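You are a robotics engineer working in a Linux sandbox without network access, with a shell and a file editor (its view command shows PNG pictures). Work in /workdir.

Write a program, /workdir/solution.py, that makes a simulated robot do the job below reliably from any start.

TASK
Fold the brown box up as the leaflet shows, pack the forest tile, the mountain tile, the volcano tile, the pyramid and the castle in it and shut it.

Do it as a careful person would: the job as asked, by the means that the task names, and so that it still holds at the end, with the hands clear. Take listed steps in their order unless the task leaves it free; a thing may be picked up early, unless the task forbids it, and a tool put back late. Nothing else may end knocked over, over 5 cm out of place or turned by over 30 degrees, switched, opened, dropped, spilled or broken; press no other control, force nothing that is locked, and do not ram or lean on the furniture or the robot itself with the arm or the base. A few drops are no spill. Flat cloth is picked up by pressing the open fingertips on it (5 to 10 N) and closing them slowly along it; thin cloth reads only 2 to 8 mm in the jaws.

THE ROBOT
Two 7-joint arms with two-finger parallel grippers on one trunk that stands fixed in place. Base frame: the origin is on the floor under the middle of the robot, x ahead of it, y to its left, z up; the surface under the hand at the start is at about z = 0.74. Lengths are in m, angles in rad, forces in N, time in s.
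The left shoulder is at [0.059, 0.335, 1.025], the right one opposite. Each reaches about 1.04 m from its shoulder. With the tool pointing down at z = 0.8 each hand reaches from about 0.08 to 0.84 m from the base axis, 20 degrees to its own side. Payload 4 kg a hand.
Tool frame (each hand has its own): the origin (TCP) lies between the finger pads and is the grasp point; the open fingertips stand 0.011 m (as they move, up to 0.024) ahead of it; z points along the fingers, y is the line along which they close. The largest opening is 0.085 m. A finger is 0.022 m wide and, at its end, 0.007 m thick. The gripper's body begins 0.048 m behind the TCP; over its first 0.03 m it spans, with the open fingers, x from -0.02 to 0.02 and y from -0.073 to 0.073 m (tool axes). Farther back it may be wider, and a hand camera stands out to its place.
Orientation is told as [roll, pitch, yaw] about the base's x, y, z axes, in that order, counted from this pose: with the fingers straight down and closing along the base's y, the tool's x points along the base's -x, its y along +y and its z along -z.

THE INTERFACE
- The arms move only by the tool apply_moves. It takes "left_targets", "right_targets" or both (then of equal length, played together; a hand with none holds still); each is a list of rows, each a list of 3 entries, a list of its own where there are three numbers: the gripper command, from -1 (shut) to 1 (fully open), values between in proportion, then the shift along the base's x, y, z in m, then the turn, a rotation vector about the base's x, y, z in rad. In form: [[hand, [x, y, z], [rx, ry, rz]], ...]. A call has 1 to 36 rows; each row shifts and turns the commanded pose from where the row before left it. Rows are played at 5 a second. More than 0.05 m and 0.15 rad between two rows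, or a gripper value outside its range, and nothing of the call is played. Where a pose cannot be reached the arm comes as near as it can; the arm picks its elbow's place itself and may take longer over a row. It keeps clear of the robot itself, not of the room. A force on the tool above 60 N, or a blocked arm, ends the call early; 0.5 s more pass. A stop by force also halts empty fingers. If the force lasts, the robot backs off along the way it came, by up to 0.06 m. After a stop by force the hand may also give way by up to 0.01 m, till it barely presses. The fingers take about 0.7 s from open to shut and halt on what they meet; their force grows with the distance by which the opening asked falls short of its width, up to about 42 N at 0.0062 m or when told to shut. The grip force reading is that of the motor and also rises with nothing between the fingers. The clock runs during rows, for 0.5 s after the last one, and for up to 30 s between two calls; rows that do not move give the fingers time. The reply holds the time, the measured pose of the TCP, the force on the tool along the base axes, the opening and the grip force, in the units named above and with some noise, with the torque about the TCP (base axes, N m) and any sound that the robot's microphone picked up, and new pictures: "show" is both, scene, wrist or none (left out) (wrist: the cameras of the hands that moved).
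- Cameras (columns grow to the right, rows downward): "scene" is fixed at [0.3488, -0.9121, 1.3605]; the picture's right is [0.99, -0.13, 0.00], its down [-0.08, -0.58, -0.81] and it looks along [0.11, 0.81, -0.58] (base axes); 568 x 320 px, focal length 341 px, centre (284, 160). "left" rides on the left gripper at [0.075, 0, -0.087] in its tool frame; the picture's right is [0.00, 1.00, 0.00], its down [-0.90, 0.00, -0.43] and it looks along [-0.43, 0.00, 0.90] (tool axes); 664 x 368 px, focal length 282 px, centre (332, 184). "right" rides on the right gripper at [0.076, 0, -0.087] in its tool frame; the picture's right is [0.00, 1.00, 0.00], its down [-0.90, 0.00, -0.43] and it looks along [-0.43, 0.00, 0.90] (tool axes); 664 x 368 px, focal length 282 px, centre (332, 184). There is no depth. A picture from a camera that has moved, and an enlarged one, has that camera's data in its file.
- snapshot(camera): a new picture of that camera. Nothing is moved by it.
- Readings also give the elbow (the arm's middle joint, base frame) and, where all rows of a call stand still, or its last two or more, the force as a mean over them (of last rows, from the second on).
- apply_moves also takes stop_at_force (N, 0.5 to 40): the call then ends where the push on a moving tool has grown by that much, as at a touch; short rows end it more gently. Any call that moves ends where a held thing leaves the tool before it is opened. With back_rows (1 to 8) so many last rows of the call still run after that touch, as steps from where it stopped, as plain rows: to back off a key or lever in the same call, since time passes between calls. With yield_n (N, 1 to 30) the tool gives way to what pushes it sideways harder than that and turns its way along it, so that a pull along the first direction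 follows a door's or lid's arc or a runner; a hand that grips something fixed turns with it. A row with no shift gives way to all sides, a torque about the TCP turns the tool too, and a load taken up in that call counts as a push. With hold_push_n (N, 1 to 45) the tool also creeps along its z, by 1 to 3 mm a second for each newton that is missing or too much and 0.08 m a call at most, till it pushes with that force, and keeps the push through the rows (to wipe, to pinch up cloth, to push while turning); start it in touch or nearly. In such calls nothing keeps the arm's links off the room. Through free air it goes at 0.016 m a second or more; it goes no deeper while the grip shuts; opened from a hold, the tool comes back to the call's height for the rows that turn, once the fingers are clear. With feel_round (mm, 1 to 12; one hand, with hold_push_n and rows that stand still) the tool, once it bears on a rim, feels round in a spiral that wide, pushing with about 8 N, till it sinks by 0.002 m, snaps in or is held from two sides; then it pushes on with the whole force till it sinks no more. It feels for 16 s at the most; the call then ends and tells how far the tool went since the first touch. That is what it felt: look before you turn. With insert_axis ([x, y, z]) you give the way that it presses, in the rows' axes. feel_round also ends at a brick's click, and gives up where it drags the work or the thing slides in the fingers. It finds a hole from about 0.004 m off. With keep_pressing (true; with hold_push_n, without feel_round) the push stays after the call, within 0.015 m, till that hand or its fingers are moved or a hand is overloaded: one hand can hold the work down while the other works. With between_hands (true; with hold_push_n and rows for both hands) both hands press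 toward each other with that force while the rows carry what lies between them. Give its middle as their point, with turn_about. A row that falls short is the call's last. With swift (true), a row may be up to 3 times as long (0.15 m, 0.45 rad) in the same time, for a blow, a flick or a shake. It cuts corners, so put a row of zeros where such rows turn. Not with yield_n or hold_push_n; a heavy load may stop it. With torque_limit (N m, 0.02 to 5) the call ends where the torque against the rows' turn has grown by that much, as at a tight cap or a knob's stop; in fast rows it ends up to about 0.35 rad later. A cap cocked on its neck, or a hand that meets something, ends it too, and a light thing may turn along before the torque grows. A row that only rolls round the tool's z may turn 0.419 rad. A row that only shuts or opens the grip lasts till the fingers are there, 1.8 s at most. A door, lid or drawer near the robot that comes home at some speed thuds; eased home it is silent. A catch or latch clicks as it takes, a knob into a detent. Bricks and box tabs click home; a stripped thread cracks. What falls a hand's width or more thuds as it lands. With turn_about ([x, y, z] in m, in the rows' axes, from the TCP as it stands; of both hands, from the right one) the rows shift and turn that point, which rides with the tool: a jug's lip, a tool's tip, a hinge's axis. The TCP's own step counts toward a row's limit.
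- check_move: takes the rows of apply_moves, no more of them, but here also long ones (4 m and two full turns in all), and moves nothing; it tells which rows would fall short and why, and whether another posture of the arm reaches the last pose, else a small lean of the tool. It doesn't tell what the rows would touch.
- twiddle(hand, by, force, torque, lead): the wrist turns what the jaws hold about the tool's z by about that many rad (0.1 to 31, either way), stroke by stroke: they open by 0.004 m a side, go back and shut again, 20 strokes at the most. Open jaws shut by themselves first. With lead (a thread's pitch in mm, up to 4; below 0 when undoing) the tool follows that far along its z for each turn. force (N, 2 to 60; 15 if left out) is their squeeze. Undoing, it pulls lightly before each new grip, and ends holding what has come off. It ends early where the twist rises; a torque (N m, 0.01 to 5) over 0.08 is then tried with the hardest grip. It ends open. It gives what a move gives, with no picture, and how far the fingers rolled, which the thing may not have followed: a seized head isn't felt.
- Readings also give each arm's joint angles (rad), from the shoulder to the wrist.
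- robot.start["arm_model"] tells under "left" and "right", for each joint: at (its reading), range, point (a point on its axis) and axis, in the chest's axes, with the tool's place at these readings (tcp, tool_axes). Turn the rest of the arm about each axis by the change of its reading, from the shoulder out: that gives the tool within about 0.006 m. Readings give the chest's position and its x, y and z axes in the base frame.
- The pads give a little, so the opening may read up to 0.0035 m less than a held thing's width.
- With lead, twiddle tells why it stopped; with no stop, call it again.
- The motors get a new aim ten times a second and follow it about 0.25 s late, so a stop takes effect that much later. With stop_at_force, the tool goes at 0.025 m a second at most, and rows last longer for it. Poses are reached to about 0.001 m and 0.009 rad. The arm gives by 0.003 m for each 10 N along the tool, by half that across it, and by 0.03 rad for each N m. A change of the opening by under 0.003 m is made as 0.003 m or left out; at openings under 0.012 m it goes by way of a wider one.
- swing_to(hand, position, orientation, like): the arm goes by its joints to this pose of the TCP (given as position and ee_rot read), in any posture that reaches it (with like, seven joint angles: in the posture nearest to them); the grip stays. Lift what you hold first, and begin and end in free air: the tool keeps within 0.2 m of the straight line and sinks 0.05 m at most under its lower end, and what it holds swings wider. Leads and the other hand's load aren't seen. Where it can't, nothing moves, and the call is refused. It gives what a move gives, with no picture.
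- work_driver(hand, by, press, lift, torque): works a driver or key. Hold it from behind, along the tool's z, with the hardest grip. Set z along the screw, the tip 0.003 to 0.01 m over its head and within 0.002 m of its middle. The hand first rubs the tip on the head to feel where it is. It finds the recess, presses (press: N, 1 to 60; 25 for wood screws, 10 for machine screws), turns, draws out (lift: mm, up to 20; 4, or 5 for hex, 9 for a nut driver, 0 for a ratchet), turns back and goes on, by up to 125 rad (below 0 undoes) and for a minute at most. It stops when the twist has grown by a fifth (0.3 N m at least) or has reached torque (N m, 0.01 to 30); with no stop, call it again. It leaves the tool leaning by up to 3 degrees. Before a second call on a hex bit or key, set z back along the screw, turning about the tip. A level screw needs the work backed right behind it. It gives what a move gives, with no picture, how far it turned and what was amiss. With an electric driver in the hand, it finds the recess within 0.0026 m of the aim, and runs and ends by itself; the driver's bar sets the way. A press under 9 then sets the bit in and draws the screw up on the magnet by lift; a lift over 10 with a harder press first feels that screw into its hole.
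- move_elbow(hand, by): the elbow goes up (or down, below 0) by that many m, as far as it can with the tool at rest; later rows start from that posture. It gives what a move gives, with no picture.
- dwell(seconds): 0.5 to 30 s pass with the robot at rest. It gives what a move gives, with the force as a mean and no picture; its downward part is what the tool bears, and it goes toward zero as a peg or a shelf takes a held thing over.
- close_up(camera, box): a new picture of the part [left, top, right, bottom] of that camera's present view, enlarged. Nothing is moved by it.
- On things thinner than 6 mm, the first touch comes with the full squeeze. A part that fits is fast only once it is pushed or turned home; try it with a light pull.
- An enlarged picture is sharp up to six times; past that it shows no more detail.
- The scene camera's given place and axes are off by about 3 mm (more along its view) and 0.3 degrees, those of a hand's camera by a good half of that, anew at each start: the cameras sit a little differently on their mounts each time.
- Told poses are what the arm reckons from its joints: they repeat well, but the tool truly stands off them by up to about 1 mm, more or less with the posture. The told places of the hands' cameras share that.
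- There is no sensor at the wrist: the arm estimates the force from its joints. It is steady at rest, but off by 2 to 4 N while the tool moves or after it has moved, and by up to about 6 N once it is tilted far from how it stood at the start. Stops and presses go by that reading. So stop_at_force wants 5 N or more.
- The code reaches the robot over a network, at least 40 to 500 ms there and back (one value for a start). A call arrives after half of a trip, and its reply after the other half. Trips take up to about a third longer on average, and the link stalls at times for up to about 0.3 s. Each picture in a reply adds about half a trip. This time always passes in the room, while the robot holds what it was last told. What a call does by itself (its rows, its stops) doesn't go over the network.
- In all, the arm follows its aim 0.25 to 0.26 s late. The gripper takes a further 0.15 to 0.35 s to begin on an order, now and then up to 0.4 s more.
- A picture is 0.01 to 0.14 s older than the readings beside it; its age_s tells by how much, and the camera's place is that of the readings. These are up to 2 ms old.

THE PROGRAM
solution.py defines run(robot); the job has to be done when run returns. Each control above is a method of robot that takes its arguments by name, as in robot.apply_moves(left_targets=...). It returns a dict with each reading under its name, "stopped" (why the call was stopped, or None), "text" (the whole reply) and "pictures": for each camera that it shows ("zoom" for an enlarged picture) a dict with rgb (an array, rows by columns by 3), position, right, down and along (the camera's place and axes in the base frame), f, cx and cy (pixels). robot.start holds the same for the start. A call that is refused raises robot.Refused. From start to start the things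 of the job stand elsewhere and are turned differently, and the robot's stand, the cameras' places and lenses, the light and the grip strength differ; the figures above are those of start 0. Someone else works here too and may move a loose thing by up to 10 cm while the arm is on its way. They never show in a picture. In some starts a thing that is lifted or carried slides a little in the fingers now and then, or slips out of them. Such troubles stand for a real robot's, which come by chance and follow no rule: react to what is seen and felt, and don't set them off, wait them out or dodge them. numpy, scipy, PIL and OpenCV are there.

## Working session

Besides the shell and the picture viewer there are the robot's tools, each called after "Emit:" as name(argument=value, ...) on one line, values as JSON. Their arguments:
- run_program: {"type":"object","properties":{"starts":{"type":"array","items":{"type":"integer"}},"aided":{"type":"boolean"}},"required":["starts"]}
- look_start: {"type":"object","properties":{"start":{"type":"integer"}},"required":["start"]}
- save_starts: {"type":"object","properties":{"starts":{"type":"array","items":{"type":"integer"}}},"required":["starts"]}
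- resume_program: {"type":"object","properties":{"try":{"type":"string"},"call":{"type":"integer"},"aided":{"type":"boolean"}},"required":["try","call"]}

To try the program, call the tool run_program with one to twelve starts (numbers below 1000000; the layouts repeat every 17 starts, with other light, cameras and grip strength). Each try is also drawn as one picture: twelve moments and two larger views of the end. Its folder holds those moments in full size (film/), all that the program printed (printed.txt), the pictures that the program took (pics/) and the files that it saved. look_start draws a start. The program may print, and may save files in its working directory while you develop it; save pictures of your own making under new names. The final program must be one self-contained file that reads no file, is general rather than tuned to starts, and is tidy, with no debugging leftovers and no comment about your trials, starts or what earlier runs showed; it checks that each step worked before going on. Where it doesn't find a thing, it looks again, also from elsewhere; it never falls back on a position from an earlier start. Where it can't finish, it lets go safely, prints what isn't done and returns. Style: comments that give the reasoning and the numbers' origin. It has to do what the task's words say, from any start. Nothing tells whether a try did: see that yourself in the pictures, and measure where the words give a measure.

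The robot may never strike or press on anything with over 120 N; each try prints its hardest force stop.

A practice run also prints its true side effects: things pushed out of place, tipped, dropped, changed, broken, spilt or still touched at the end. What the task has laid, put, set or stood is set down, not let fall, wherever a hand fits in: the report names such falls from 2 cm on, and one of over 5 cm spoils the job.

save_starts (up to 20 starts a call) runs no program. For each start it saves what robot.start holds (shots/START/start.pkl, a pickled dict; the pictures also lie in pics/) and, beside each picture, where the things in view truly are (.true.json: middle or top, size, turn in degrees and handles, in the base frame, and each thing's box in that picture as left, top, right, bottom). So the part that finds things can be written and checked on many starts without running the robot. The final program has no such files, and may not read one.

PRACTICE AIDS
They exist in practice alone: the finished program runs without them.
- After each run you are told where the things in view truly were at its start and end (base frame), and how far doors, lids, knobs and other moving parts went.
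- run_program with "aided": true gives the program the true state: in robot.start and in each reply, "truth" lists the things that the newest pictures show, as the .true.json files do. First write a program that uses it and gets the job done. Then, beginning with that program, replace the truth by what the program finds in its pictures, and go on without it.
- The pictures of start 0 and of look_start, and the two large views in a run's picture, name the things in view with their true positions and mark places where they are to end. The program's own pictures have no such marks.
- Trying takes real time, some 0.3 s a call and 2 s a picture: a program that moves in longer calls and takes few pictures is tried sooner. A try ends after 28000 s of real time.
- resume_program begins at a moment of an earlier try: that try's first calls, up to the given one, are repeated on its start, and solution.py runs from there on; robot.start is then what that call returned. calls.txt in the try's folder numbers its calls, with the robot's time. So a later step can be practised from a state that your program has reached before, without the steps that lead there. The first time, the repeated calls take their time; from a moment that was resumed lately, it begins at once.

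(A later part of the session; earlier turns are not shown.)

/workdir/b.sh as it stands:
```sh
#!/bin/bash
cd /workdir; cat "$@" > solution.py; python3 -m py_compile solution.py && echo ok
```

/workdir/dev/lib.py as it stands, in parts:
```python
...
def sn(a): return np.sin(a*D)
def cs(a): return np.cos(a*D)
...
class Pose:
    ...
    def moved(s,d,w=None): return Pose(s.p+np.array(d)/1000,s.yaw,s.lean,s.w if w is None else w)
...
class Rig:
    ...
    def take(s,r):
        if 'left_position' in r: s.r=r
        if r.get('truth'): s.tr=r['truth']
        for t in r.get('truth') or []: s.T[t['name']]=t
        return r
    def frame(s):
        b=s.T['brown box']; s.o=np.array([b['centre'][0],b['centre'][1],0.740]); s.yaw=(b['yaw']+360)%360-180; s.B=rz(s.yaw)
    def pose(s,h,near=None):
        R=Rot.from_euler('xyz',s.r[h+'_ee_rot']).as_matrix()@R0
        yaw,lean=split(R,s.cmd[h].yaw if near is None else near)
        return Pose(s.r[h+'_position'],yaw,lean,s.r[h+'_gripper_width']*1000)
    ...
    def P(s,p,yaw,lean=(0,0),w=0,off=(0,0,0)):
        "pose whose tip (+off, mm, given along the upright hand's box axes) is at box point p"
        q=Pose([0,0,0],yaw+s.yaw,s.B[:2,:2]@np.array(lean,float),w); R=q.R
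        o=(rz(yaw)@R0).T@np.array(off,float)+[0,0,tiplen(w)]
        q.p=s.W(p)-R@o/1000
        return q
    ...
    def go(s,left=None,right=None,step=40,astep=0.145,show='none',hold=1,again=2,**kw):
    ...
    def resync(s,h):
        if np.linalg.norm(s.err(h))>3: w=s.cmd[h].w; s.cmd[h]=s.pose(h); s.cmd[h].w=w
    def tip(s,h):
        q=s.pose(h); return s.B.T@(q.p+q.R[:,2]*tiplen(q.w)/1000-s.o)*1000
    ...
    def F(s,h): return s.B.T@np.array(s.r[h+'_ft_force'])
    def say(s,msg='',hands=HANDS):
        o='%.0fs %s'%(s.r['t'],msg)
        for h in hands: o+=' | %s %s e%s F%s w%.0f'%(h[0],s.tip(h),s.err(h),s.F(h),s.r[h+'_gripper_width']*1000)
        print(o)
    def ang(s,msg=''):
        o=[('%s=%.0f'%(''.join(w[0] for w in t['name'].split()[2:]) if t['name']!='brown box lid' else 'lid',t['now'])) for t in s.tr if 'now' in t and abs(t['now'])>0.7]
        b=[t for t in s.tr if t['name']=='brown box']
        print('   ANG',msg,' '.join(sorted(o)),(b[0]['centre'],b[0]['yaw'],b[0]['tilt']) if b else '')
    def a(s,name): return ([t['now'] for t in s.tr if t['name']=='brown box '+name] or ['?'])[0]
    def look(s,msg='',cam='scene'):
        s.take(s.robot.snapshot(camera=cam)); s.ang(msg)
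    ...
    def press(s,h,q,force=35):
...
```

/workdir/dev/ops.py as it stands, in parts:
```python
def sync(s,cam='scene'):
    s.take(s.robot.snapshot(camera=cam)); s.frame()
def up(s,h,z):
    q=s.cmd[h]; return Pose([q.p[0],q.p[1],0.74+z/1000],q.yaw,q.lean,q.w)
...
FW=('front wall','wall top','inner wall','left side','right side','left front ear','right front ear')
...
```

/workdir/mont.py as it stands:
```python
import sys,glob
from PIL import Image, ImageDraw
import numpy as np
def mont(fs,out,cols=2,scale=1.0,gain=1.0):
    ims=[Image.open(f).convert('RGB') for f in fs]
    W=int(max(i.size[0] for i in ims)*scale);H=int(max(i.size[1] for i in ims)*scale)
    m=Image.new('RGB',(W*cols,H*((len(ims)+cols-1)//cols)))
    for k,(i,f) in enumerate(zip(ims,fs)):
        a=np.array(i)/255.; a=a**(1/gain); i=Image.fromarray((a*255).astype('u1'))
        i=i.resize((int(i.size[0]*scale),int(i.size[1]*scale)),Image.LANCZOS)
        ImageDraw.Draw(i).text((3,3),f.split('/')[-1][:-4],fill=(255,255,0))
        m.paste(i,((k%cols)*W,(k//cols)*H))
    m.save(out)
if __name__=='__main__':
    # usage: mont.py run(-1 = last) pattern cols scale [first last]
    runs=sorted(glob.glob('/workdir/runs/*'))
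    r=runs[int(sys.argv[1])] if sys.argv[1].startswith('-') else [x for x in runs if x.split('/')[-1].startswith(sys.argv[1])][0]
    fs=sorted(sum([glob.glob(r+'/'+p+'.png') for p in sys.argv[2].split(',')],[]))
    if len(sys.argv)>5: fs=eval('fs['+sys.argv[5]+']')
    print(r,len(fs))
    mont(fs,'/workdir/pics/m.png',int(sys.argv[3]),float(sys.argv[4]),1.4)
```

```bash
cd /workdir && cat > dev/e6.py <<'EOF'
def run(robot):
    s=Rig(robot); sync(s)
    pr=lambda m: print(m,s.F('left'),s.F('right'),'%.1f %.1f'%(s.pose('left').w,s.r['left_gripper_force']),[s.a(n) for n in FW[:5]],s.tip('right'))
    s.cmd['left'].w=0
    s.go(right=s.P([0,-45,80],-180,(0,-25),0),step=15); s.resync('right')
    s.go(left=s.cmd['left'].moved([50,30,0]),step=10); sync(s)
    T=lambda z: s.P([-80,75,z],-270,(-12,-25),0)
    s.go(right=[s.P([-70,10,90],-270,(-8,-25),0),T(75),T(66)],step=25)
    s.go(left=s.P([0,78.8,14],0,(0,0),13),hold=4,show='scene'); pr('relax')
    s.go(right=T(42),step=4,show='both'); pr(42)
    for k in range(2):
        s.go(left=s.P([0,78.8,14],0,(0,0),0),hold=4,show='both'); pr('pinch')
        s.go(left=s.P([0,78.8,14],0,(0,0),13),hold=4,show='both'); pr('relax')
    s.go(right=T(70),step=15); s.go(right=s.P([-70,10,90],-270,(-8,-25),0))
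    s.go(left=s.P([0,78.8,14],0,(0,0),85),hold=4,show='both'); s.ang('end')
EOF
./b.sh dev/lib.py dev/ops.py dev/e6.py
```

```text
ok
```

Emit:
resume_program(try="028_start0", call=88, aided=true)

```text
start 0: the program ran to its end; ended at 260 s after 14 calls; force stops 0; side effects: none; picture: runs/035_start0/film.png
truly, at the start (base frame, m): brown box middle [0.485, -0.185, 0.741], turned -180.0 degrees; forest tile middle [0.307, 0.087, 0.756], turned -167.0 degrees; brown box inside top [0.485, -0.186, 0.743], turned -180.0 degrees; mountain tile middle [0.39, 0.106, 0.756], turned -167.0 degrees; volcano tile middle [0.473, 0.124, 0.756], turned -167.0 degrees; pyramid middle [0.329, 0.174, 0.756], turned -167.0 degrees; castle middle [0.417, 0.193, 0.756], turned -167.0 degrees; brown box front wall middle [0.485, -0.078, 0.741], turned to -0.0 degrees (shut 90.0, open 0.0); brown box wall top middle [0.485, -0.051, 0.741], turned to -0.0 degrees (shut 90.0, open 0.0); flannel middle [0.576, 0.35, 0.756], its own corners [[0.692, 0.4, 0.741], [0.628, 0.317, 0.741], [0.498, 0.281, 0.741], [0.502, 0.431, 0.741]], 33% lying open; brown box right front ear middle [0.364, -0.078, 0.741], turned to -0.0 degrees (shut 90.0, open 0.0); brown box inner wall middle [0.485, -0.023, 0.741], turned to -0.0 degrees (shut 90.0, open 0.0); brown box right side middle [0.364, -0.185, 0.741], turned to 0.0 degrees (shut 90.0, open 0.0); tile board middle [0.382, 0.145, 0.743], turned -77.0 degrees; brown box left front ear middle [0.606, -0.077, 0.741], turned to -0.0 degrees (shut 90.0, open 0.0); brown box left side middle [0.606, -0.184, 0.741], turned to 0.0 degrees (shut 90.0, open 0.0)
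truly, at the end (base frame, m): brown box middle [0.464, -0.166, 0.741], turned 180.0 degrees; forest tile middle [0.307, 0.087, 0.756], turned -167.0 degrees; brown box inside top [0.464, -0.168, 0.743], turned 180.0 degrees; volcano tile middle [0.473, 0.124, 0.756], turned -167.0 degrees; pyramid middle [0.329, 0.174, 0.756], turned -167.0 degrees; brown box front wall middle [0.464, -0.085, 0.766], turned to 89.4 degrees (shut 90.0, open 0.0); brown box inner wall middle [0.464, -0.092, 0.767], turned to 94.9 degrees (shut 90.0, open 0.0); brown box wall top middle [0.464, -0.088, 0.791], turned to 84.2 degrees (shut 90.0, open 0.0); brown box right front ear middle [0.397, -0.088, 0.767], turned to 89.6 degrees (shut 90.0, open 0.0); brown box right side middle [0.367, -0.166, 0.766], turned to 88.9 degrees (shut 90.0, open 0.0); brown box right back ear middle [0.394, -0.246, 0.766], turned to 85.8 degrees (shut 90.0, open 0.0); brown box left side middle [0.561, -0.167, 0.766], turned to 88.9 degrees (shut 90.0, open 0.0); brown box back wall middle [0.464, -0.273, 0.742], turned to 0.0 degrees (shut 90.0, open 0.0); brown box left back ear middle [0.533, -0.247, 0.766], turned to 85.5 degrees (shut 90.0, open 0.0); brown box right lid wing middle [0.353, -0.376, 0.742], turned to 0.0 degrees (shut 90.0, open 0.0); brown box lid middle [0.463, -0.374, 0.741], turned to -0.0 degrees (shut 90.0, open 0.0)
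truly, parts that move: brown box front wall turns from 90 (shut) to 0 (open) degrees: -0 at the start, -0 to 90.5 on the way, 89.4 at the end; brown box wall top turns from 90 (shut) to 0 (open) degrees: -0 at the start, -0 to 84.2 on the way, 84.2 at the end; brown box right front ear turns from 90 (shut) to 0 (open) degrees: -0 at the start, -0 to 89.6 on the way, 89.6 at the end; brown box inner wall turns from 90 (shut) to 0 (open) degrees: -0 at the start, -0 to 119.4 on the way, 94.9 at the end; brown box right side turns from 90 (shut) to 0 (open) degrees: 0 at the start, 0 to 88.9 on the way, 88.9 at the end; brown box left front ear turns from 90 (shut) to 0 (open) degrees: -0 at the start, -0 to 90 on the way, 89.6 at the end; brown box left side turns from 90 (shut) to 0 (open) degrees: 0 at the start, 0 to 88.9 on the way, 88.9 at the end; brown box back wall turns from 90 (shut) to 0 (open) degrees: 0.2 at the start, -1.3 to 0.2 on the way, 0 at the end
relax [1.9 0.2 1.5] [ 0.   0.6 -1.2] 14.1 2.7 [90.0, 56.1, 116.3, 87.9, 87.9] [-79.7  75.7  64. ]
42 [2.3 1.4 0.7] [-5.6 -3.8 27.7] 14.1 2.8 [89.4, 71.1, 102.7, 88.3, 88.3] [-79.5  76.3  51.8]
pinch [3.2 2.6 1.3] [-5.2 -4.9 27.8] 9.1 35.1 [90.0, 71.4, 108.8, 88.4, 88.4] [-79.   75.1  51.9]
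  TXT heard: click, click
relax [ 2.5  3.4 -0.4] [-4.1 -3.3 24.7] 13.1 1.2 [89.5, 82.9, 96.2, 88.8, 88.8] [-79.   75.8  50.6]
pinch [0.4 4.2 0.7] [-3.7 -4.4 24.7] 9.7 42.3 [89.6, 83.8, 96.8, 88.9, 88.9] [-78.8  75.4  50.5]
relax [-1.1  2.7  1.6] [-2.7 -3.1 23.5] 13.1 0.1 [89.5, 84.2, 94.9, 88.9, 88.9] [-78.7  76.1  50.5]
   ANG end fw=89 iw=95 lbe=86 ls=89 rbe=86 rfe=90 rs=89 wt=84 ([0.464, -0.166, 0.741], 180.0, 0)
```

```bash
cd /workdir
cat >> dev/ops.py <<'EOF'
LW=('back wall','lid','left lid wing','right lid wing','lid flap')
def lift(s,h,P,L,over,t,name):
    "P(r,z): pad pose at distance r outward of the hinge; L flap length"
    r0=L-10
    arc=lambda a,r=r0: P(r*cs(a),max(r*sn(a),0))
    s.go(**{h:[up(s,h,100),P(L+10,90),P(L+10,15)]},hold=0)
    s.go(**{h:P(L+10,-2)},step=6)
    s.go(**{h:P(r0,-2)},step=4)
    s.go(**{h:[arc(a) for a in range(6,61,6)]},step=4,hold=0); print(name,s.F(h),end=' ')
    s.go(**{h:[arc(a) for a in np.linspace(70,over,8)]},step=8,show='both'); print(s.F(h),end=' '); s.ang('over')
    if t: s.robot.dwell(seconds=t)
    s.go(**{h:[arc(a) for a in range(int(over),50,-20)]+[P(L-10,35),P(L-10,90)]},step=20,show='both'); s.ang('rest')
def wing(s,k,over=160,t=2,v=-218):
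    lift(s,'right',lambda r,z: s.P([k*(92+r),v,z],-270,(5*k,0),60,(30*k,0,0)),40,over,t,'wing')
def flap(s,over=150,t=2):
    lift(s,'right',lambda r,z: s.P([0,-283-r,z],-180,(0,-5),55,(0,-27.5,0)),41,over,t,'flap')
EOF
cat > dev/e7.py <<'EOF'
def run(robot):
    s=Rig(robot); sync(s)
    print([t['name'] for t in s.tr])
    s.go(left=up(s,'left',110),right=s.P([-60,-260,130],-270,(0,0),60))
    s.go(left=s.P([0,-150,100],180,(0,30),0),hold=0)
    s.press('left',s.P([0,-150,3],180,(0,30),0,(0,7,0))); sync(s)
    wing(s,-1); s.frame(); wing(s,1); s.frame(); flap(s)
    s.go(left=s.P([0,-140,100],180,(0,30),0),step=20,show='scene'); s.ang()
EOF
./b.sh dev/lib.py dev/ops.py dev/e7.py; tail -2 runs/035_start0/calls.txt
```

```text
ok
101 258.2 s apply_moves
102 260.0 s apply_moves
```

Emit:
resume_program(try="035_start0", call=102, aided=true)

```text
start 0: the program ran to its end; ended at 333 s after 31 calls; force stops 0; side effects: none; picture: runs/036_start0/film.png
truly, at the start (base frame, m): brown box middle [0.485, -0.185, 0.741], turned -180.0 degrees; forest tile middle [0.307, 0.087, 0.756], turned -167.0 degrees; brown box inside top [0.485, -0.186, 0.743], turned -180.0 degrees; mountain tile middle [0.39, 0.106, 0.756], turned -167.0 degrees; volcano tile middle [0.473, 0.124, 0.756], turned -167.0 degrees; pyramid middle [0.329, 0.174, 0.756], turned -167.0 degrees; castle middle [0.417, 0.193, 0.756], turned -167.0 degrees; brown box front wall middle [0.485, -0.078, 0.741], turned to -0.0 degrees (shut 90.0, open 0.0); brown box wall top middle [0.485, -0.051, 0.741], turned to -0.0 degrees (shut 90.0, open 0.0); flannel middle [0.576, 0.35, 0.756], its own corners [[0.692, 0.4, 0.741], [0.628, 0.317, 0.741], [0.498, 0.281, 0.741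], [0.502, 0.431, 0.741]], 33% lying open; brown box right front ear middle [0.364, -0.078, 0.741], turned to -0.0 degrees (shut 90.0, open 0.0); brown box inner wall middle [0.485, -0.023, 0.741], turned to -0.0 degrees (shut 90.0, open 0.0); brown box right side middle [0.364, -0.185, 0.741], turned to 0.0 degrees (shut 90.0, open 0.0); tile board middle [0.382, 0.145, 0.743], turned -77.0 degrees; brown box left front ear middle [0.606, -0.077, 0.741], turned to -0.0 degrees (shut 90.0, open 0.0); brown box left side middle [0.606, -0.184, 0.741], turned to 0.0 degrees (shut 90.0, open 0.0)
truly, at the end (base frame, m): brown box middle [0.465, -0.162, 0.741], turned 180.0 degrees; forest tile middle [0.307, 0.087, 0.756], turned -167.0 degrees; brown box inside top [0.465, -0.163, 0.743], turned 180.0 degrees; mountain tile middle [0.39, 0.106, 0.756], turned -167.0 degrees; volcano tile middle [0.473, 0.124, 0.756], turned -167.0 degrees; pyramid middle [0.329, 0.174, 0.756], turned -167.0 degrees; castle middle [0.417, 0.193, 0.756], turned -167.0 degrees; brown box lid flap middle [0.463, -0.449, 0.761], turned to 79.0 degrees (shut 90.0, open 0.0); brown box back wall middle [0.464, -0.268, 0.741], turned to -0.0 degrees (shut 90.0, open 0.0); brown box left back ear middle [0.534, -0.242, 0.766], turned to 85.5 degrees (shut 90.0, open 0.0); brown box right back ear middle [0.395, -0.241, 0.766], turned to 85.7 degrees (shut 90.0, open 0.0); brown box lid middle [0.464, -0.369, 0.741], turned to -0.0 degrees (shut 90.0, open 0.0); brown box left lid wing middle [0.556, -0.372, 0.76], turned to 89.5 degrees (shut 90.0, open 0.0); brown box right lid wing middle [0.353, -0.371, 0.742], turned to 1.7 degrees (shut 90.0, open 0.0); brown box left side middle [0.562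, -0.162, 0.766], turned to 88.9 degrees (shut 90.0, open 0.0); brown box right side middle [0.368, -0.161, 0.766], turned to 88.9 degrees (shut 90.0, open 0.0)
truly, parts that move: brown box front wall turns from 90 (shut) to 0 (open) degrees: -0 at the start, -0 to 90.5 on the way, 89.4 at the end; brown box wall top turns from 90 (shut) to 0 (open) degrees: -0 at the start, -0 to 84.2 on the way, 84.2 at the end; brown box right front ear turns from 90 (shut) to 0 (open) degrees: -0 at the start, -0 to -0 on the way, -0 at the end; brown box inner wall turns from 90 (shut) to 0 (open) degrees: -0 at the start, -0 to 119.4 on the way, 95 at the end; brown box right side turns from 90 (shut) to 0 (open) degrees: 0 at the start, 0 to 88.9 on the way, 88.9 at the end; brown box left front ear turns from 90 (shut) to 0 (open) degrees: -0 at the start, -0 to 90 on the way, 89.6 at the end; brown box left side turns from 90 (shut) to 0 (open) degrees: 0 at the start, 0 to 88.9 on the way, 88.9 at the end; brown box back wall turns from 90 (shut) to 0 (open) degrees: 0.2 at the start, -1.3 to 0.2 on the way, -0 at the end
['brown box', 'forest tile', 'brown box inside', 'mountain tile', 'pyramid', 'brown box front wall', 'brown box inner wall', 'brown box wall top', 'brown box left front ear', 'brown box right side', 'brown box right back ear', 'brown box left side', 'brown box back wall', 'brown box left back ear', 'brown box right lid wing', 'brown box lid']
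276s press | l [   2.3 -157.9    3.2] e[ 4.4 -7.8 31.2] F[ 1.1  4.8 33.3] w0
wing [-1.5  0.  -0.5] [-0.7 -0.7 -1.2]    ANG over fw=89 iw=95 lbe=86 ls=89 rbe=86 rlw=1 rs=89 wt=84 ([0.468, -0.169, 0.742], -180.0, 0)
   ANG rest fw=89 iw=95 lbe=86 ls=89 rbe=86 rlw=1 rs=89 wt=84 ([0.468, -0.169, 0.742], -180.0, 0)
wing [ 8.4 -2.9  4.5] [-0.1 -1.7  3.2]    ANG over lbe=86 llw=157 ls=89 rbe=86 rlw=1 rs=89 ([0.467, -0.169, 0.742], 180.0, 0)
   ANG rest lbe=86 llw=90 ls=89 rbe=86 rlw=1 rs=89 ([0.467, -0.169, 0.742], 180.0, 0)
flap [ -2.1 -12.5   6.6] [-2.5 -0.4  2.2]    ANG over lbe=86 lf=151 llw=90 ls=89 rbe=86 rlw=2 rs=89 ([0.467, -0.169, 0.742], 180.0, 0)
   ANG rest lbe=86 lf=79 llw=90 ls=89 rbe=86 rlw=2 rs=89 ([0.468, -0.169, 0.742], 180.0, 0)
   ANG  lbe=86 lf=79 llw=90 ls=89 rbe=86 rlw=2 rs=89 ([0.465, -0.162, 0.741], 180.0, 0)
```

```bash
cd /workdir && ls runs/036_start0/pics | grep png | tr '\n' ' '; python3 mont.py 036 'pics/*right' 3 0.6
```

```text
135_left.png 135_scene.png 136_scene.png 145_scene.png 150_right.png 150_scene.png 152_right.png 152_scene.png 157_right.png 157_scene.png 159_right.png 159_scene.png 164_right.png 164_scene.png 166_right.png 166_scene.png 167_scene.png /workdir/runs/036_start0 6
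```

View /workdir/pics/m.png

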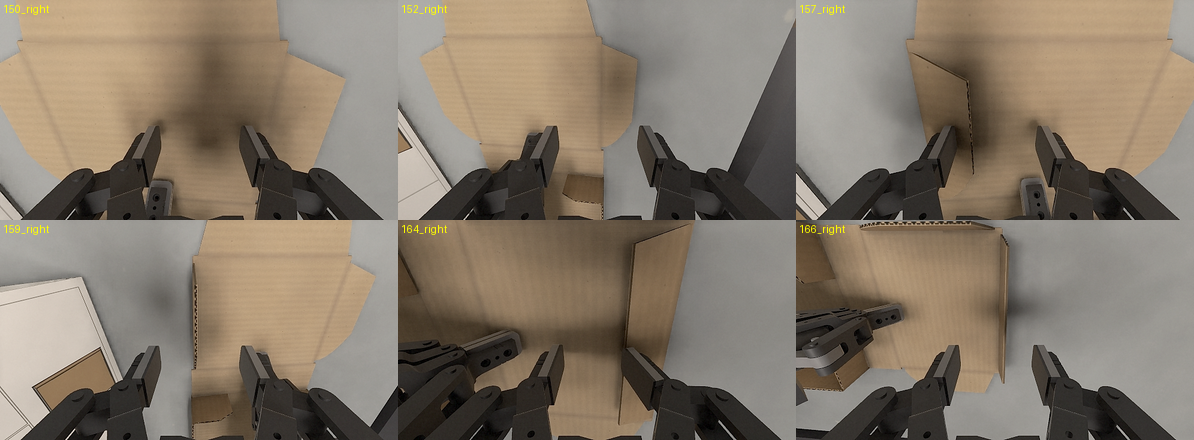

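```bash
cd /workdir
python3 - <<'EOF'
import re
t=open('dev/ops.py').read()
i=t.index('def lift(');j=t.index('def wing(')
t=t[:i]+'''def lift(s,h,P,L,over,t,name,push=15):
    "P(r,z): pad pose at distance r outward of the hinge; L flap length"
    out=P(1,0).p-P(0,0).p; out/=np.linalg.norm(out)
    s.go(**{h:[up(s,h,100),P(L+10,90),P(L+10,15)]},hold=0)
    s.go(**{h:P(L+10,-2)},step=6); f0=np.array(s.r[h+'_ft_force'])
    r0=L-8
    for k in range(4):
        s.go(**{h:P(r0,-2)},step=4)
        f=(np.array(s.r[h+'_ft_force'])-f0)@out; edge=(s.pose(h).p-P(0,-2).p)@out*1000
        print('  r0 %.1f f %.1f edge %.1f tip'%(r0,f,edge),s.tip(h)[2].round(1))
        if f>push-2: break
        r0-=min(6,(push-f)/1.5)
    c=edge-L; r0-=c
    arc=lambda a,r=r0: P(c+r*cs(a),max(r*sn(a),0))
    s.go(**{h:[arc(a) for a in range(6,61,6)]},step=4,hold=0); print(name,s.F(h),end=' ')
    s.go(**{h:[arc(a,np.interp(a,[60,110],[r0,L-10])) for a in np.linspace(70,over,8)]},step=8,show='scene'); print(s.F(h),end=' '); s.ang('over')
    if t: s.robot.dwell(seconds=t)
    s.go(**{h:[arc(a,L-10) for a in range(int(over),50,-20)]+[P(L-10,35),P(L-10,90)]},step=20,show='scene'); s.ang('rest')
'''+t[j:]+'''
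def dirv(t): return np.array([-cs(t),sn(t)])
def lidpt(b,l,r,n=0):
    "(v,z) of the point r along the lid, n toward its inside"
    return np.array([-81.5,1.5])+48.5*dirv(b)+r*dirv(b+l)+n*dirv(b+l+90)
def raise_lid(s,f=79,top=55):
    def G(t,w,d=12):
        b,l=t*.8,t*.2; v,z=lidpt(b,l,153)+d*dirv(t+f)
        return s.P([0,v,z],-180,(0,t+f-90),w)
    s.go(right=[up(s,'right',100),G(0,40,70),G(0,40)],hold=0)
    s.go(right=G(0,0),hold=3); s.say('flap',['right'])
    s.go(right=[G(t,0) for t in np.linspace(0,top,12)[1:]],step=20,show='scene'); print(s.F('right'),[s.a(n) for n in LW])
    s.go(right=[G(t,0) for t in np.linspace(top,top*.5,6)[1:]],step=20)
    s.go(right=G(top*.5,50),hold=3)
    s.go(right=G(top*.5,50,75),show='scene'); print('rest',[s.a(n) for n in LW])
def pushpt(s,b,l,r=130):
    t=b+l; lam=np.interp(t,[25,90,180],[55,25,15]); v,z=lidpt(b,l,r,-1.5)
    return s.P([0,v,z],-270,(0,-lam),0,(0,11,0))
'''
open('dev/ops.py','w').write(t)
EOF
cat > dev/e7.py <<'EOF'
def run(robot):
    s=Rig(robot); sync(s)
    s.go(right=s.P([-60,-260,110],-270,(0,0),60))
    s.press('left',s.P([0,-150,3],180,(0,30),0,(0,7,0))); sync(s)
    wing(s,-1)
    s.go(left=s.P([0,-140,100],180,(0,30),0),step=20)
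    s.go(left=s.P([0,10,90],180,(0,25),0),show='both'); s.frame()
    s.press('left',s.P([0,0,3],180,(0,25),0,(0,7,0)),25); sync(s); s.ang()
    raise_lid(s)
    s.go(right=[s.P([0,-330,190],-270,(0,-30),0),s.P([0,-310,90],-270,(0,-55),0),pushpt(s,15,3)],show='scene')
    for b,l in ((25,5),(40,8),(55,8),(70,8),(85,8),(90,20)):
        s.go(right=pushpt(s,b,l),step=12,show='scene'); print(b,l,s.F('right'),[s.a(n) for n in LW])
EOF
./b.sh dev/lib.py dev/ops.py dev/e7.py; tail -1 runs/036_start0/calls.txt
```

```text
ok
133 332.5 s apply_moves
```

Emit:
resume_program(try="036_start0", call=133, aided=true)

```text
start 0: the program ran to its end; ended at 404 s after 37 calls; force stops 0; side effects: tile box is still touched; tile box roll is still touched; picture: runs/037_start0/film.png
truly, at the start (base frame, m): brown box middle [0.485, -0.185, 0.741], turned -180.0 degrees; forest tile middle [0.307, 0.087, 0.756], turned -167.0 degrees; brown box inside top [0.485, -0.186, 0.743], turned -180.0 degrees; mountain tile middle [0.39, 0.106, 0.756], turned -167.0 degrees; volcano tile middle [0.473, 0.124, 0.756], turned -167.0 degrees; pyramid middle [0.329, 0.174, 0.756], turned -167.0 degrees; castle middle [0.417, 0.193, 0.756], turned -167.0 degrees; brown box front wall middle [0.485, -0.078, 0.741], turned to -0.0 degrees (shut 90.0, open 0.0); brown box wall top middle [0.485, -0.051, 0.741], turned to -0.0 degrees (shut 90.0, open 0.0); flannel middle [0.576, 0.35, 0.756], its own corners [[0.692, 0.4, 0.741], [0.628, 0.317, 0.741], [0.498, 0.281, 0.741], [0.502, 0.431, 0.741]], 33% lying open; brown box right front ear middle [0.364, -0.078, 0.741], turned to -0.0 degrees (shut 90.0, open 0.0); brown box inner wall middle [0.485, -0.023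, 0.741], turned to -0.0 degrees (shut 90.0, open 0.0); brown box right side middle [0.364, -0.185, 0.741], turned to 0.0 degrees (shut 90.0, open 0.0); tile board middle [0.382, 0.145, 0.743], turned -77.0 degrees; brown box left front ear middle [0.606, -0.077, 0.741], turned to -0.0 degrees (shut 90.0, open 0.0); brown box left side middle [0.606, -0.184, 0.741], turned to 0.0 degrees (shut 90.0, open 0.0)
truly, at the end (base frame, m): brown box middle [0.464, -0.156, 0.741], turned -179.0 degrees; forest tile middle [0.307, 0.087, 0.756], turned -167.0 degrees; brown box inside top [0.464, -0.158, 0.743], turned -179.0 degrees; mountain tile middle [0.39, 0.106, 0.756], turned -167.0 degrees; pyramid middle [0.329, 0.174, 0.756], turned -167.0 degrees; castle middle [0.417, 0.193, 0.756], turned -167.0 degrees; brown box inner wall middle [0.463, -0.082, 0.767], turned to 95.0 degrees (shut 90.0, open 0.0); brown box front wall middle [0.463, -0.074, 0.766], turned to 89.4 degrees (shut 90.0, open 0.0); brown box wall top middle [0.463, -0.078, 0.791], turned to 84.1 degrees (shut 90.0, open 0.0); brown box left side middle [0.561, -0.155, 0.766], turned to 88.9 degrees (shut 90.0, open 0.0); brown box right side middle [0.367, -0.157, 0.766], turned to 88.9 degrees (shut 90.0, open 0.0); brown box left front ear middle [0.531, -0.077, 0.767], turned to 89.6 degrees (shut 90.0, open 0.0); brown box right front ear middle [0.396, -0.078, 0.767], turned to 89.6 degrees (shut 90.0, open 0.0); brown box left back ear middle [0.534, -0.236, 0.766], turned to 85.4 degrees (shut 90.0, open 0.0); brown box right back ear middle [0.395, -0.237, 0.766], turned to 85.7 degrees (shut 90.0, open 0.0); brown box back wall middle [0.465, -0.262, 0.747], turned to 13.7 degrees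 (shut 90.0, open 0.0)
truly, parts that move: brown box front wall turns from 90 (shut) to 0 (open) degrees: -0 at the start, -0 to 89.6 on the way, 89.4 at the end; brown box wall top turns from 90 (shut) to 0 (open) degrees: -0 at the start, -0 to 84.2 on the way, 84.1 at the end; brown box right front ear turns from 90 (shut) to 0 (open) degrees: -0 at the start, -0 to 89.8 on the way, 89.6 at the end; brown box inner wall turns from 90 (shut) to 0 (open) degrees: -0 at the start, -0 to 95.1 on the way, 95 at the end; brown box right side turns from 90 (shut) to 0 (open) degrees: 0 at the start, 0 to 88.9 on the way, 88.9 at the end; brown box left front ear turns from 90 (shut) to 0 (open) degrees: -0 at the start, -0 to 89.6 on the way, 89.6 at the end; brown box left side turns from 90 (shut) to 0 (open) degrees: 0 at the start, 0 to 88.9 on the way, 88.9 at the end; brown box right back ear turns from 90 (shut) to 0 (open) degrees: 85.8 at the start, 85.7 to 85.8 on the way, 85.7 at the end
344s press | l [   1.8 -158.7    3.4] e[ 4.7 -6.7 29.9] F[ 1.2  2.8 33.2] w0
  r0 32.0 f 7.5 edge 40.1 tip 2.7
  r0 27.0 f 13.3 edge 39.2 tip 2.4
wing [-16.4  -2.6   3.5] [-1.3 -1.2  4.4]    ANG over iw=95 lbe=86 lf=79 llw=90 ls=89 rbe=86 rlw=155 rs=89 wt=84 ([0.47, -0.163, 0.742], -179.0, 0)
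   ANG rest iw=95 lbe=86 lf=79 llw=90 ls=89 rbe=86 rlw=88 rs=89 wt=84 ([0.47, -0.163, 0.742], -179.0, 0)
373s press | l [ 1.2 -7.7  3.6] e[ 4.  -4.7 18.3] F[ 1.8 -0.9 26.2] w0
   ANG  fw=90 iw=95 lbe=86 lf=79 ls=89 rbe=86 rfe=90 rlw=88 rs=89 wt=84 ([0.464, -0.157, 0.741], -180.0, 0)
379s flap | r [  -0.5 -285.4   13.9] e[-0.6 -0.1  0.6] F[-0.8 -3.  -1.7] w3
[-3.7 -1.5 -3.8] [43.9, 10.9, '?', '?', 79.0]
rest [12.4, '?', '?', '?', '?']
25 5 [-0.4  0.2 -1.2] ['?', -0.5, '?', '?', 125.6]
40 8 [-1.7  0.2 -1.3] ['?', '?', '?', '?', 86.3]
55 8 [-3.1  0.8 -0.5] [13.7, '?', '?', '?', '?']
70 8 [-1.6 -0.2 -0.6] [13.7, '?', '?', '?', '?']
85 8 [-0.7 -0.3 -1.9] [13.7, '?', '?', '?', '?']
90 20 [-0.9 -0.9 -0.8] [13.7, '?', '?', '?', '?']
```

```bash
cd /workdir && cat runs/037_start0/calls.txt | sed -n '148,172p' | awk '{printf "%s:%s:%s ", $1,$2,substr($4,1,3)}'; python3 mont.py 037 'pics/*scene' 4 0.55 -8:
```

```text
148:359.3:dwe 149:362.2:app 150:364.6:app 151:366.4:app 152:367.9:app 153:369.4:app 154:370.9:app 155:372.1:app 156:373.2:app 157:373.4:sna 158:377.4:app 159:378.9:app 160:382.0:app 161:384.1:app 162:385.6:app 163:386.9:app 164:391.9:app 165:393.8:app 166:395.8:app 167:397.8:app 168:399.8:app 169:401.8:app 170:403.7:app /workdir/runs/037_start0 8
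```

View /workdir/pics/m.png

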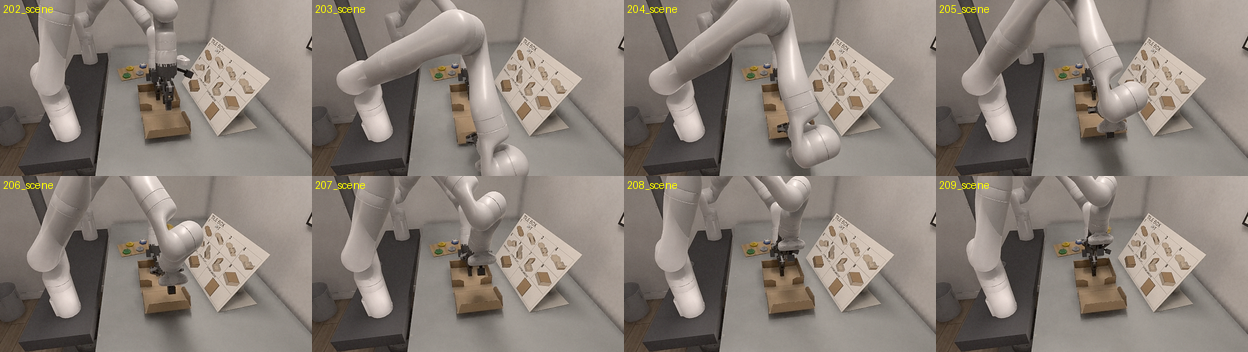

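```bash
cd /workdir && python3 - <<'EOF'
t=open('dev/ops.py').read()
i=t.index('def raise_lid(')
t=t[:i]+'''def raise_lid(s,f=79,top=62):
    def G(t,w,d=12):
        b,l=t*.8,t*.2; v,z=lidpt(b,l,153)+d*dirv(t+f)
        return s.P([0,v,z],-180,(0,min(t+f-90,45)),w)
    s.go(right=[up(s,'right',100),G(0,40,70),G(0,40)],hold=0)
    s.go(right=G(0,0),hold=3); s.say('flap',['right'])
    s.go(right=[G(t,0) for t in np.linspace(0,top,12)[1:]],step=20,show='scene'); print(s.F('right'),[s.a(n) for n in LW])
    s.go(right=G(top,50),hold=3,show='scene'); print('rest',[s.a(n) for n in LW])
def pushpt(s,b,l,r=130,lam=None):
    t=b+l; lam=np.interp(t,[10,90,180],[60,25,15]); v,z=lidpt(b,l,r,-1.5)
    return s.P([0,v,z],-180,(0,-lam),0,(0,7,0))
'''
open('dev/ops.py','w').write(t)
EOF
cat > dev/e7.py <<'EOF'
def run(robot):
    s=Rig(robot); sync(s)
    s.go(left=s.P([0,-20,90],180,(0,25),0),show='both'); s.frame()
    s.press('left',s.P([0,-25,3],180,(0,25),0,(0,7,0)),25); sync(s); s.ang()
    raise_lid(s)
    s.go(right=[s.P([0,-330,170],-180,(0,-10),0),s.P([0,-320,40],-180,(0,-60),0),s.P([0,-300,18],-180,(0,-60),0),s.P([0,-255,18],-180,(0,-60),0)],show='both'); print([s.a(n) for n in LW])
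    for b,l in ((15,3),(40,8),(55,8),(70,8),(85,8),(90,20)):
        s.go(right=pushpt(s,b,l),step=12,show='both'); print(b,l,s.F('right'),[s.a(n) for n in LW])
    s.go(left=s.P([0,10,90],180,(0,25),0),step=15); s.resync('left')
    s.go(left=s.P([0,85,70],180,(0,30),0),show='both'); s.ang()
EOF
./b.sh dev/lib.py dev/ops.py dev/e7.py
```

```text
ok
```

Emit:
resume_program(try="037_start0", call=150, aided=true)

```text
start 0: the program ran to its end; ended at 406 s after 21 calls; force stops 0; side effects: tile box flap is still touched; picture: runs/038_start0/film.png
truly, at the start (base frame, m): brown box middle [0.485, -0.185, 0.741], turned -180.0 degrees; forest tile middle [0.307, 0.087, 0.756], turned -167.0 degrees; brown box inside top [0.485, -0.186, 0.743], turned -180.0 degrees; mountain tile middle [0.39, 0.106, 0.756], turned -167.0 degrees; volcano tile middle [0.473, 0.124, 0.756], turned -167.0 degrees; pyramid middle [0.329, 0.174, 0.756], turned -167.0 degrees; castle middle [0.417, 0.193, 0.756], turned -167.0 degrees; brown box front wall middle [0.485, -0.078, 0.741], turned to -0.0 degrees (shut 90.0, open 0.0); brown box wall top middle [0.485, -0.051, 0.741], turned to -0.0 degrees (shut 90.0, open 0.0); flannel middle [0.576, 0.35, 0.756], its own corners [[0.692, 0.4, 0.741], [0.628, 0.317, 0.741], [0.498, 0.281, 0.741], [0.502, 0.431, 0.741]], 33% lying open; brown box right front ear middle [0.364, -0.078, 0.741], turned to -0.0 degrees (shut 90.0, open 0.0); brown box inner wall middle [0.485, -0.023, 0.741], turned to -0.0 degrees (shut 90.0, open 0.0); brown box right side middle [0.364, -0.185, 0.741], turned to 0.0 degrees (shut 90.0, open 0.0); tile board middle [0.382, 0.145, 0.743], turned -77.0 degrees; brown box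 left front ear middle [0.606, -0.077, 0.741], turned to -0.0 degrees (shut 90.0, open 0.0); brown box left side middle [0.606, -0.184, 0.741], turned to 0.0 degrees (shut 90.0, open 0.0)
truly, at the end (base frame, m): brown box middle [0.465, -0.02, 0.741], turned 179.0 degrees; forest tile middle [0.307, 0.087, 0.756], turned -167.0 degrees; brown box inside top [0.465, -0.021, 0.743], turned 179.0 degrees; volcano tile middle [0.473, 0.124, 0.756], turned -167.0 degrees; pyramid middle [0.329, 0.174, 0.756], turned -167.0 degrees; castle middle [0.417, 0.193, 0.756], turned -167.0 degrees; brown box lid flap middle [0.463, -0.178, 0.932], turned to 79.8 degrees (shut 90.0, open 0.0); brown box back wall middle [0.464, -0.115, 0.762], turned to 57.2 degrees (shut 90.0, open 0.0); brown box lid middle [0.463, -0.161, 0.852], turned to 7.1 degrees (shut 90.0, open 0.0); brown box left back ear middle [0.533, -0.1, 0.766], turned to 86.8 degrees (shut 90.0, open 0.0); brown box left side middle [0.562, -0.021, 0.766], turned to 88.9 degrees (shut 90.0, open 0.0); brown box right side middle [0.368, -0.018, 0.766], turned to 88.9 degrees (shut 90.0, open 0.0); brown box wall top middle [0.466, 0.059, 0.791], turned to 84.0 degrees (shut 90.0, open 0.0); brown box left lid wing middle [0.556, -0.147, 0.863], turned to 89.5 degrees (shut 90.0, open 0.0); brown box right lid wing middle [0.371, -0.144, 0.863], turned to 87.9 degrees (shut 90.0, open 0.0); brown box inner wall middle [0.466, 0.055, 0.767], turned to 95.1 degrees (shut 90.0, open 0.0)
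truly, parts that move: brown box front wall turns from 90 (shut) to 0 (open) degrees: -0 at the start, -0 to 89.4 on the way, 89.4 at the end; brown box wall top turns from 90 (shut) to 0 (open) degrees: -0 at the start, -0 to 84.1 on the way, 84 at the end; brown box right front ear turns from 90 (shut) to 0 (open) degrees: -0 at the start, -0 to -0 on the way, -0 at the end; brown box inner wall turns from 90 (shut) to 0 (open) degrees: -0 at the start, -0 to 95.1 on the way, 95.1 at the end; brown box right side turns from 90 (shut) to 0 (open) degrees: 0 at the start, 0 to 88.9 on the way, 88.9 at the end; brown box left front ear turns from 90 (shut) to 0 (open) degrees: -0 at the start, -0 to -0 on the way, -0 at the end; brown box left side turns from 90 (shut) to 0 (open) degrees: 0 at the start, 0 to 88.9 on the way, 88.9 at the end; brown box lid flap turns from 90 (shut) to 0 (open) degrees: 79 at the start, 73.2 to 79.8 on the way, 79.8 at the end
374s press | l [  1.3 -32.4   3.1] e[ 4.6 -6.9 20.1] F[ 1.3  1.4 27. ] w0
   ANG  fw=89 iw=95 lbe=86 lf=79 llw=90 ls=89 rbe=86 rlw=88 rs=89 wt=84 ([0.464, -0.157, 0.741], -180.0, 0)
379s flap | r [   0.1 -285.9   13.4] e[ 0.  -0.5  0.1] F[-1.4 -3.1 -1.5] w3
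[-1.1 -3.7  0.2] [49.3, 12.8, '?', '?', 73.2]
rest [11.7, -2.8, '?', 88.0, '?']
[14.8, -1.3, 89.5, 88.0, 79.8]
15 3 [-1.2  1.8 -1.2] [20.8, 0.5, '?', 88.0, 79.8]
40 8 [-0.8  0.4 -1.1] [42.5, 7.4, '?', '?', 79.8]
55 8 [ 0.8  0.6 -2. ] [54.9, 10.1, '?', '?', 79.8]
70 8 [-2.1  0.2 -2.4] [69.8, 9.5, '?', '?', 79.8]
85 8 [-1.3 -1.1 -0.2] [84.8, 8.6, '?', '?', 79.8]
90 20 [-1.  -2.3 -1.7] [90.5, 18.7, '?', '?', 79.8]
   ANG  bw=57 iw=95 lbe=87 lf=80 lid=7 llw=90 ls=89 rlw=88 rs=89 ([0.465, -0.02, 0.741], 179.0, 0)
```

```bash
cd /workdir
cat > dev/e7.py <<'EOF'
def run(robot):
    s=Rig(robot); sync(s); s.ang()
    s.go(right=[pushpt(s,b,l) for b,l in ((85,8),(70,5),(50,0),(35,0))],step=25,show='scene'); s.ang('rest')
    s.go(left=s.cmd['left'].moved([0,0,110]),step=15); s.resync('left')
    H=lambda v,z: s.P([0,v,z],270,(0,30),0,(0,11,0))
    s.go(left=H(80,80),show='both'); s.frame()
    s.press('left',H(80,52.5),15); s.ang()
    for bb in (((50,0),(70,5),(85,8),(90,20)),((90,30),(90,40)),((90,48),),((90,56),),((90,64),)):
        s.go(right=[pushpt(s,b,l) for b,l in bb],step=12,show='both'); print(bb[-1],s.F('right'),[s.a(n) for n in LW]); s.take(robot.snapshot(camera='left'))
    s.ang()
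EOF
./b.sh dev/lib.py dev/ops.py dev/e7.py; tail -4 runs/038_start0/calls.txt
```

```text
ok
168 399.4 s apply_moves
169 401.3 s apply_moves
170 404.0 s apply_moves
171 405.4 s apply_moves
```

Emit:
resume_program(try="038_start0", call=169, aided=true)

```text
start 0: the program ran to its end; ended at 431 s after 19 calls; force stops 0; side effects: tile box roll is still touched; tile box lid is still touched; tile box flap is still touched; picture: runs/039_start0/film.png
truly, at the start (base frame, m): brown box middle [0.485, -0.185, 0.741], turned -180.0 degrees; forest tile middle [0.307, 0.087, 0.756], turned -167.0 degrees; brown box inside top [0.485, -0.186, 0.743], turned -180.0 degrees; mountain tile middle [0.39, 0.106, 0.756], turned -167.0 degrees; volcano tile middle [0.473, 0.124, 0.756], turned -167.0 degrees; pyramid middle [0.329, 0.174, 0.756], turned -167.0 degrees; castle middle [0.417, 0.193, 0.756], turned -167.0 degrees; brown box front wall middle [0.485, -0.078, 0.741], turned to -0.0 degrees (shut 90.0, open 0.0); brown box wall top middle [0.485, -0.051, 0.741], turned to -0.0 degrees (shut 90.0, open 0.0); flannel middle [0.576, 0.35, 0.756], its own corners [[0.692, 0.4, 0.741], [0.628, 0.317, 0.741], [0.498, 0.281, 0.741], [0.502, 0.431, 0.741]], 33% lying open; brown box right front ear middle [0.364, -0.078, 0.741], turned to -0.0 degrees (shut 90.0, open 0.0); brown box inner wall middle [0.485, -0.023, 0.741], turned to -0.0 degrees (shut 90.0, open 0.0); brown box right side middle [0.364, -0.185, 0.741], turned to 0.0 degrees (shut 90.0, open 0.0); tile board middle [0.382, 0.145, 0.743], turned -77.0 degrees; brown box left front ear middle [0.606, -0.077, 0.741], turned to -0.0 degrees (shut 90.0, open 0.0); brown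 box left side middle [0.606, -0.184, 0.741], turned to 0.0 degrees (shut 90.0, open 0.0)
truly, at the end (base frame, m): brown box middle [0.462, -0.152, 0.742], turned -179.0 degrees; forest tile middle [0.307, 0.087, 0.756], turned -167.0 degrees; mountain tile middle [0.39, 0.106, 0.756], turned -167.0 degrees; volcano tile middle [0.473, 0.124, 0.756], turned -167.0 degrees; pyramid middle [0.329, 0.174, 0.756], turned -167.0 degrees; castle middle [0.417, 0.193, 0.756], turned -167.0 degrees; brown box wall top middle [0.461, -0.073, 0.791], turned to 83.9 degrees (shut 90.0, open 0.0); brown box lid flap middle [0.462, -0.085, 0.85], turned to 78.2 degrees (shut 90.0, open 0.0); brown box inner wall middle [0.461, -0.077, 0.767], turned to 95.2 degrees (shut 90.0, open 0.0); brown box front wall middle [0.461, -0.07, 0.766], turned to 89.3 degrees (shut 90.0, open 0.0); brown box lid middle [0.463, -0.165, 0.829], turned to 60.5 degrees (shut 90.0, open 0.0); brown box left lid wing middle [0.555, -0.152, 0.814], turned to 89.4 degrees (shut 90.0, open 0.0); brown box right lid wing middle [0.37, -0.154, 0.814], turned to 87.9 degrees (shut 90.0, open 0.0); brown box right side middle [0.365, -0.153, 0.767], turned to 88.9 degrees (shut 90.0, open 0.0); brown box left side middle [0.559, -0.15, 0.767], turned to 88.9 degrees (shut 90.0, open 0.0); brown box back wall middle [0.463, -0.233, 0.768], turned to 90.5 degrees (shut 90.0, open 0.0)
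truly, parts that move: brown box front wall turns from 90 (shut) to 0 (open) degrees: -0 at the start, -0 to 89.9 on the way, 89.3 at the end; brown box wall top turns from 90 (shut) to 0 (open) degrees: -0 at the start, -0 to 84 on the way, 83.9 at the end; brown box right front ear turns from 90 (shut) to 0 (open) degrees: -0 at the start, -0 to -0 on the way, -0 at the end; brown box inner wall turns from 90 (shut) to 0 (open) degrees: -0 at the start, -0 to 95.2 on the way, 95.2 at the end; brown box right side turns from 90 (shut) to 0 (open) degrees: 0 at the start, 0 to 88.9 on the way, 88.9 at the end; brown box left front ear turns from 90 (shut) to 0 (open) degrees: -0 at the start, -0 to -0 on the way, -0 at the end; brown box left side turns from 90 (shut) to 0 (open) degrees: 0 at the start, 0 to 88.9 on the way, 88.9 at the end; brown box right lid wing turns from 90 (shut) to 0 (open) degrees: 88 at the start, 87.9 to 88 on the way, 87.9 at the end
   ANG  bw=90 lbe=90 lf=80 lid=19 llw=90 ls=89 rlw=88 rs=89 ([0.465, -0.157, 0.741], -179.0, 0)
   ANG rest bw=38 iw=95 lbe=86 lf=80 lid=5 ls=89 rbe=86 rs=89 wt=84 ([0.465, -0.157, 0.741], -179.0, 0)
417s press | l [ 0.8 70.1 57.5] e[ 2.4 -3.6 10. ] F[ 3.1  0.5 16. ] w0
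   ANG  fw=89 iw=95 lf=80 lid=4 llw=90 ls=89 rlw=88 rs=89 wt=84 ([0.462, -0.152, 0.742], -179.0, 0)
(90, 20) [-1.   0.2  0. ] [90.5, 16.6, 89.4, 87.9, 79.8]
(90, 40) [-0.6 -2.4  0.4] [90.5, 37.8, 89.4, 87.9, 79.8]
(90, 48) [-1.4 -2.   0.9] [90.5, 46.4, 89.4, 87.9, 79.8]
(90, 56) [-1.8 -2.   0.9] [90.5, 55.1, 89.4, 87.9, 79.8]
(90, 64) [-4.7 -8.7 10.7] [90.5, 60.5, 89.4, 87.9, 78.3]
   ANG  bw=90 fw=89 iw=95 lf=78 lid=60 llw=89 ls=89 rlw=88 rs=89 wt=84 ([0.462, -0.152, 0.742], -179.0, 1)
```

```bash
cd /workdir && python3 mont.py 039 'pics/*' 3 0.6 -9:; cat runs/039_start0/calls.txt | tail -12 | awk '{printf "%s:%s:%s ", $1,$2,substr($4,1,3)}'
```

```text
/workdir/runs/039_start0 9
177:416.3:app 178:417.4:app 179:422.6:app 180:423.0:sna 181:424.8:app 182:425.2:sna 183:426.6:app 184:427.1:sna 185:428.5:app 186:428.9:sna 187:430.3:app 188:430.7:sna 
```

View /workdir/pics/m.png

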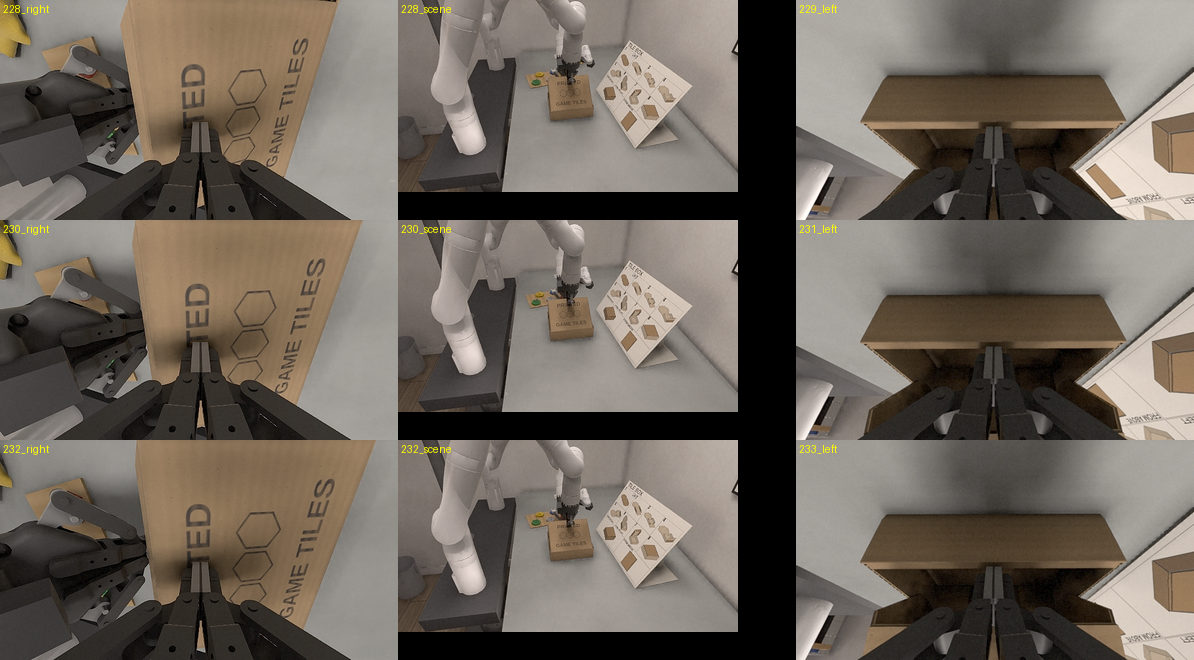

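```bash
cd /workdir
cat > dev/e7.py <<'EOF'
def run(robot):
    s=Rig(robot); sync(s); s.ang()
    pr=lambda m: print(m,s.F('left'),s.F('right'),[s.a(n) for n in LW],s.T['brown box']['centre'])
    s.go(left=s.cmd['left'].moved([0,4,14]),step=15); s.resync('left')
    H=lambda v,z: s.P([0,v,z],270,(0,60),0,(0,-11,0))
    s.go(left=[s.P([0,100,60],270,(0,30),0,(0,11,0)),H(105,85)],show='both'); pr('free'); s.frame()
    s.go(right=pushpt(s,90,69),step=8,show='both'); pr(69); s.frame()
    s.go(left=H(62,82),step=5,show='both'); pr('tuck')
    s.go(right=pushpt(s,90,78),step=8,show='both'); pr(78)
    s.go(left=H(110,85),step=10,show='both'); pr('away')
    for l in (84,89,92,95):
        s.go(right=pushpt(s,90,l),step=4,show='both'); pr(l)
    s.go(right=pushpt(s,90,85).moved([0,0,100]),step=10,show='both'); pr('rel')
    s.take(robot.dwell(seconds=10)); s.look(); s.look(cam='left')
EOF
./b.sh dev/lib.py dev/ops.py dev/e7.py
```

```text
ok
```

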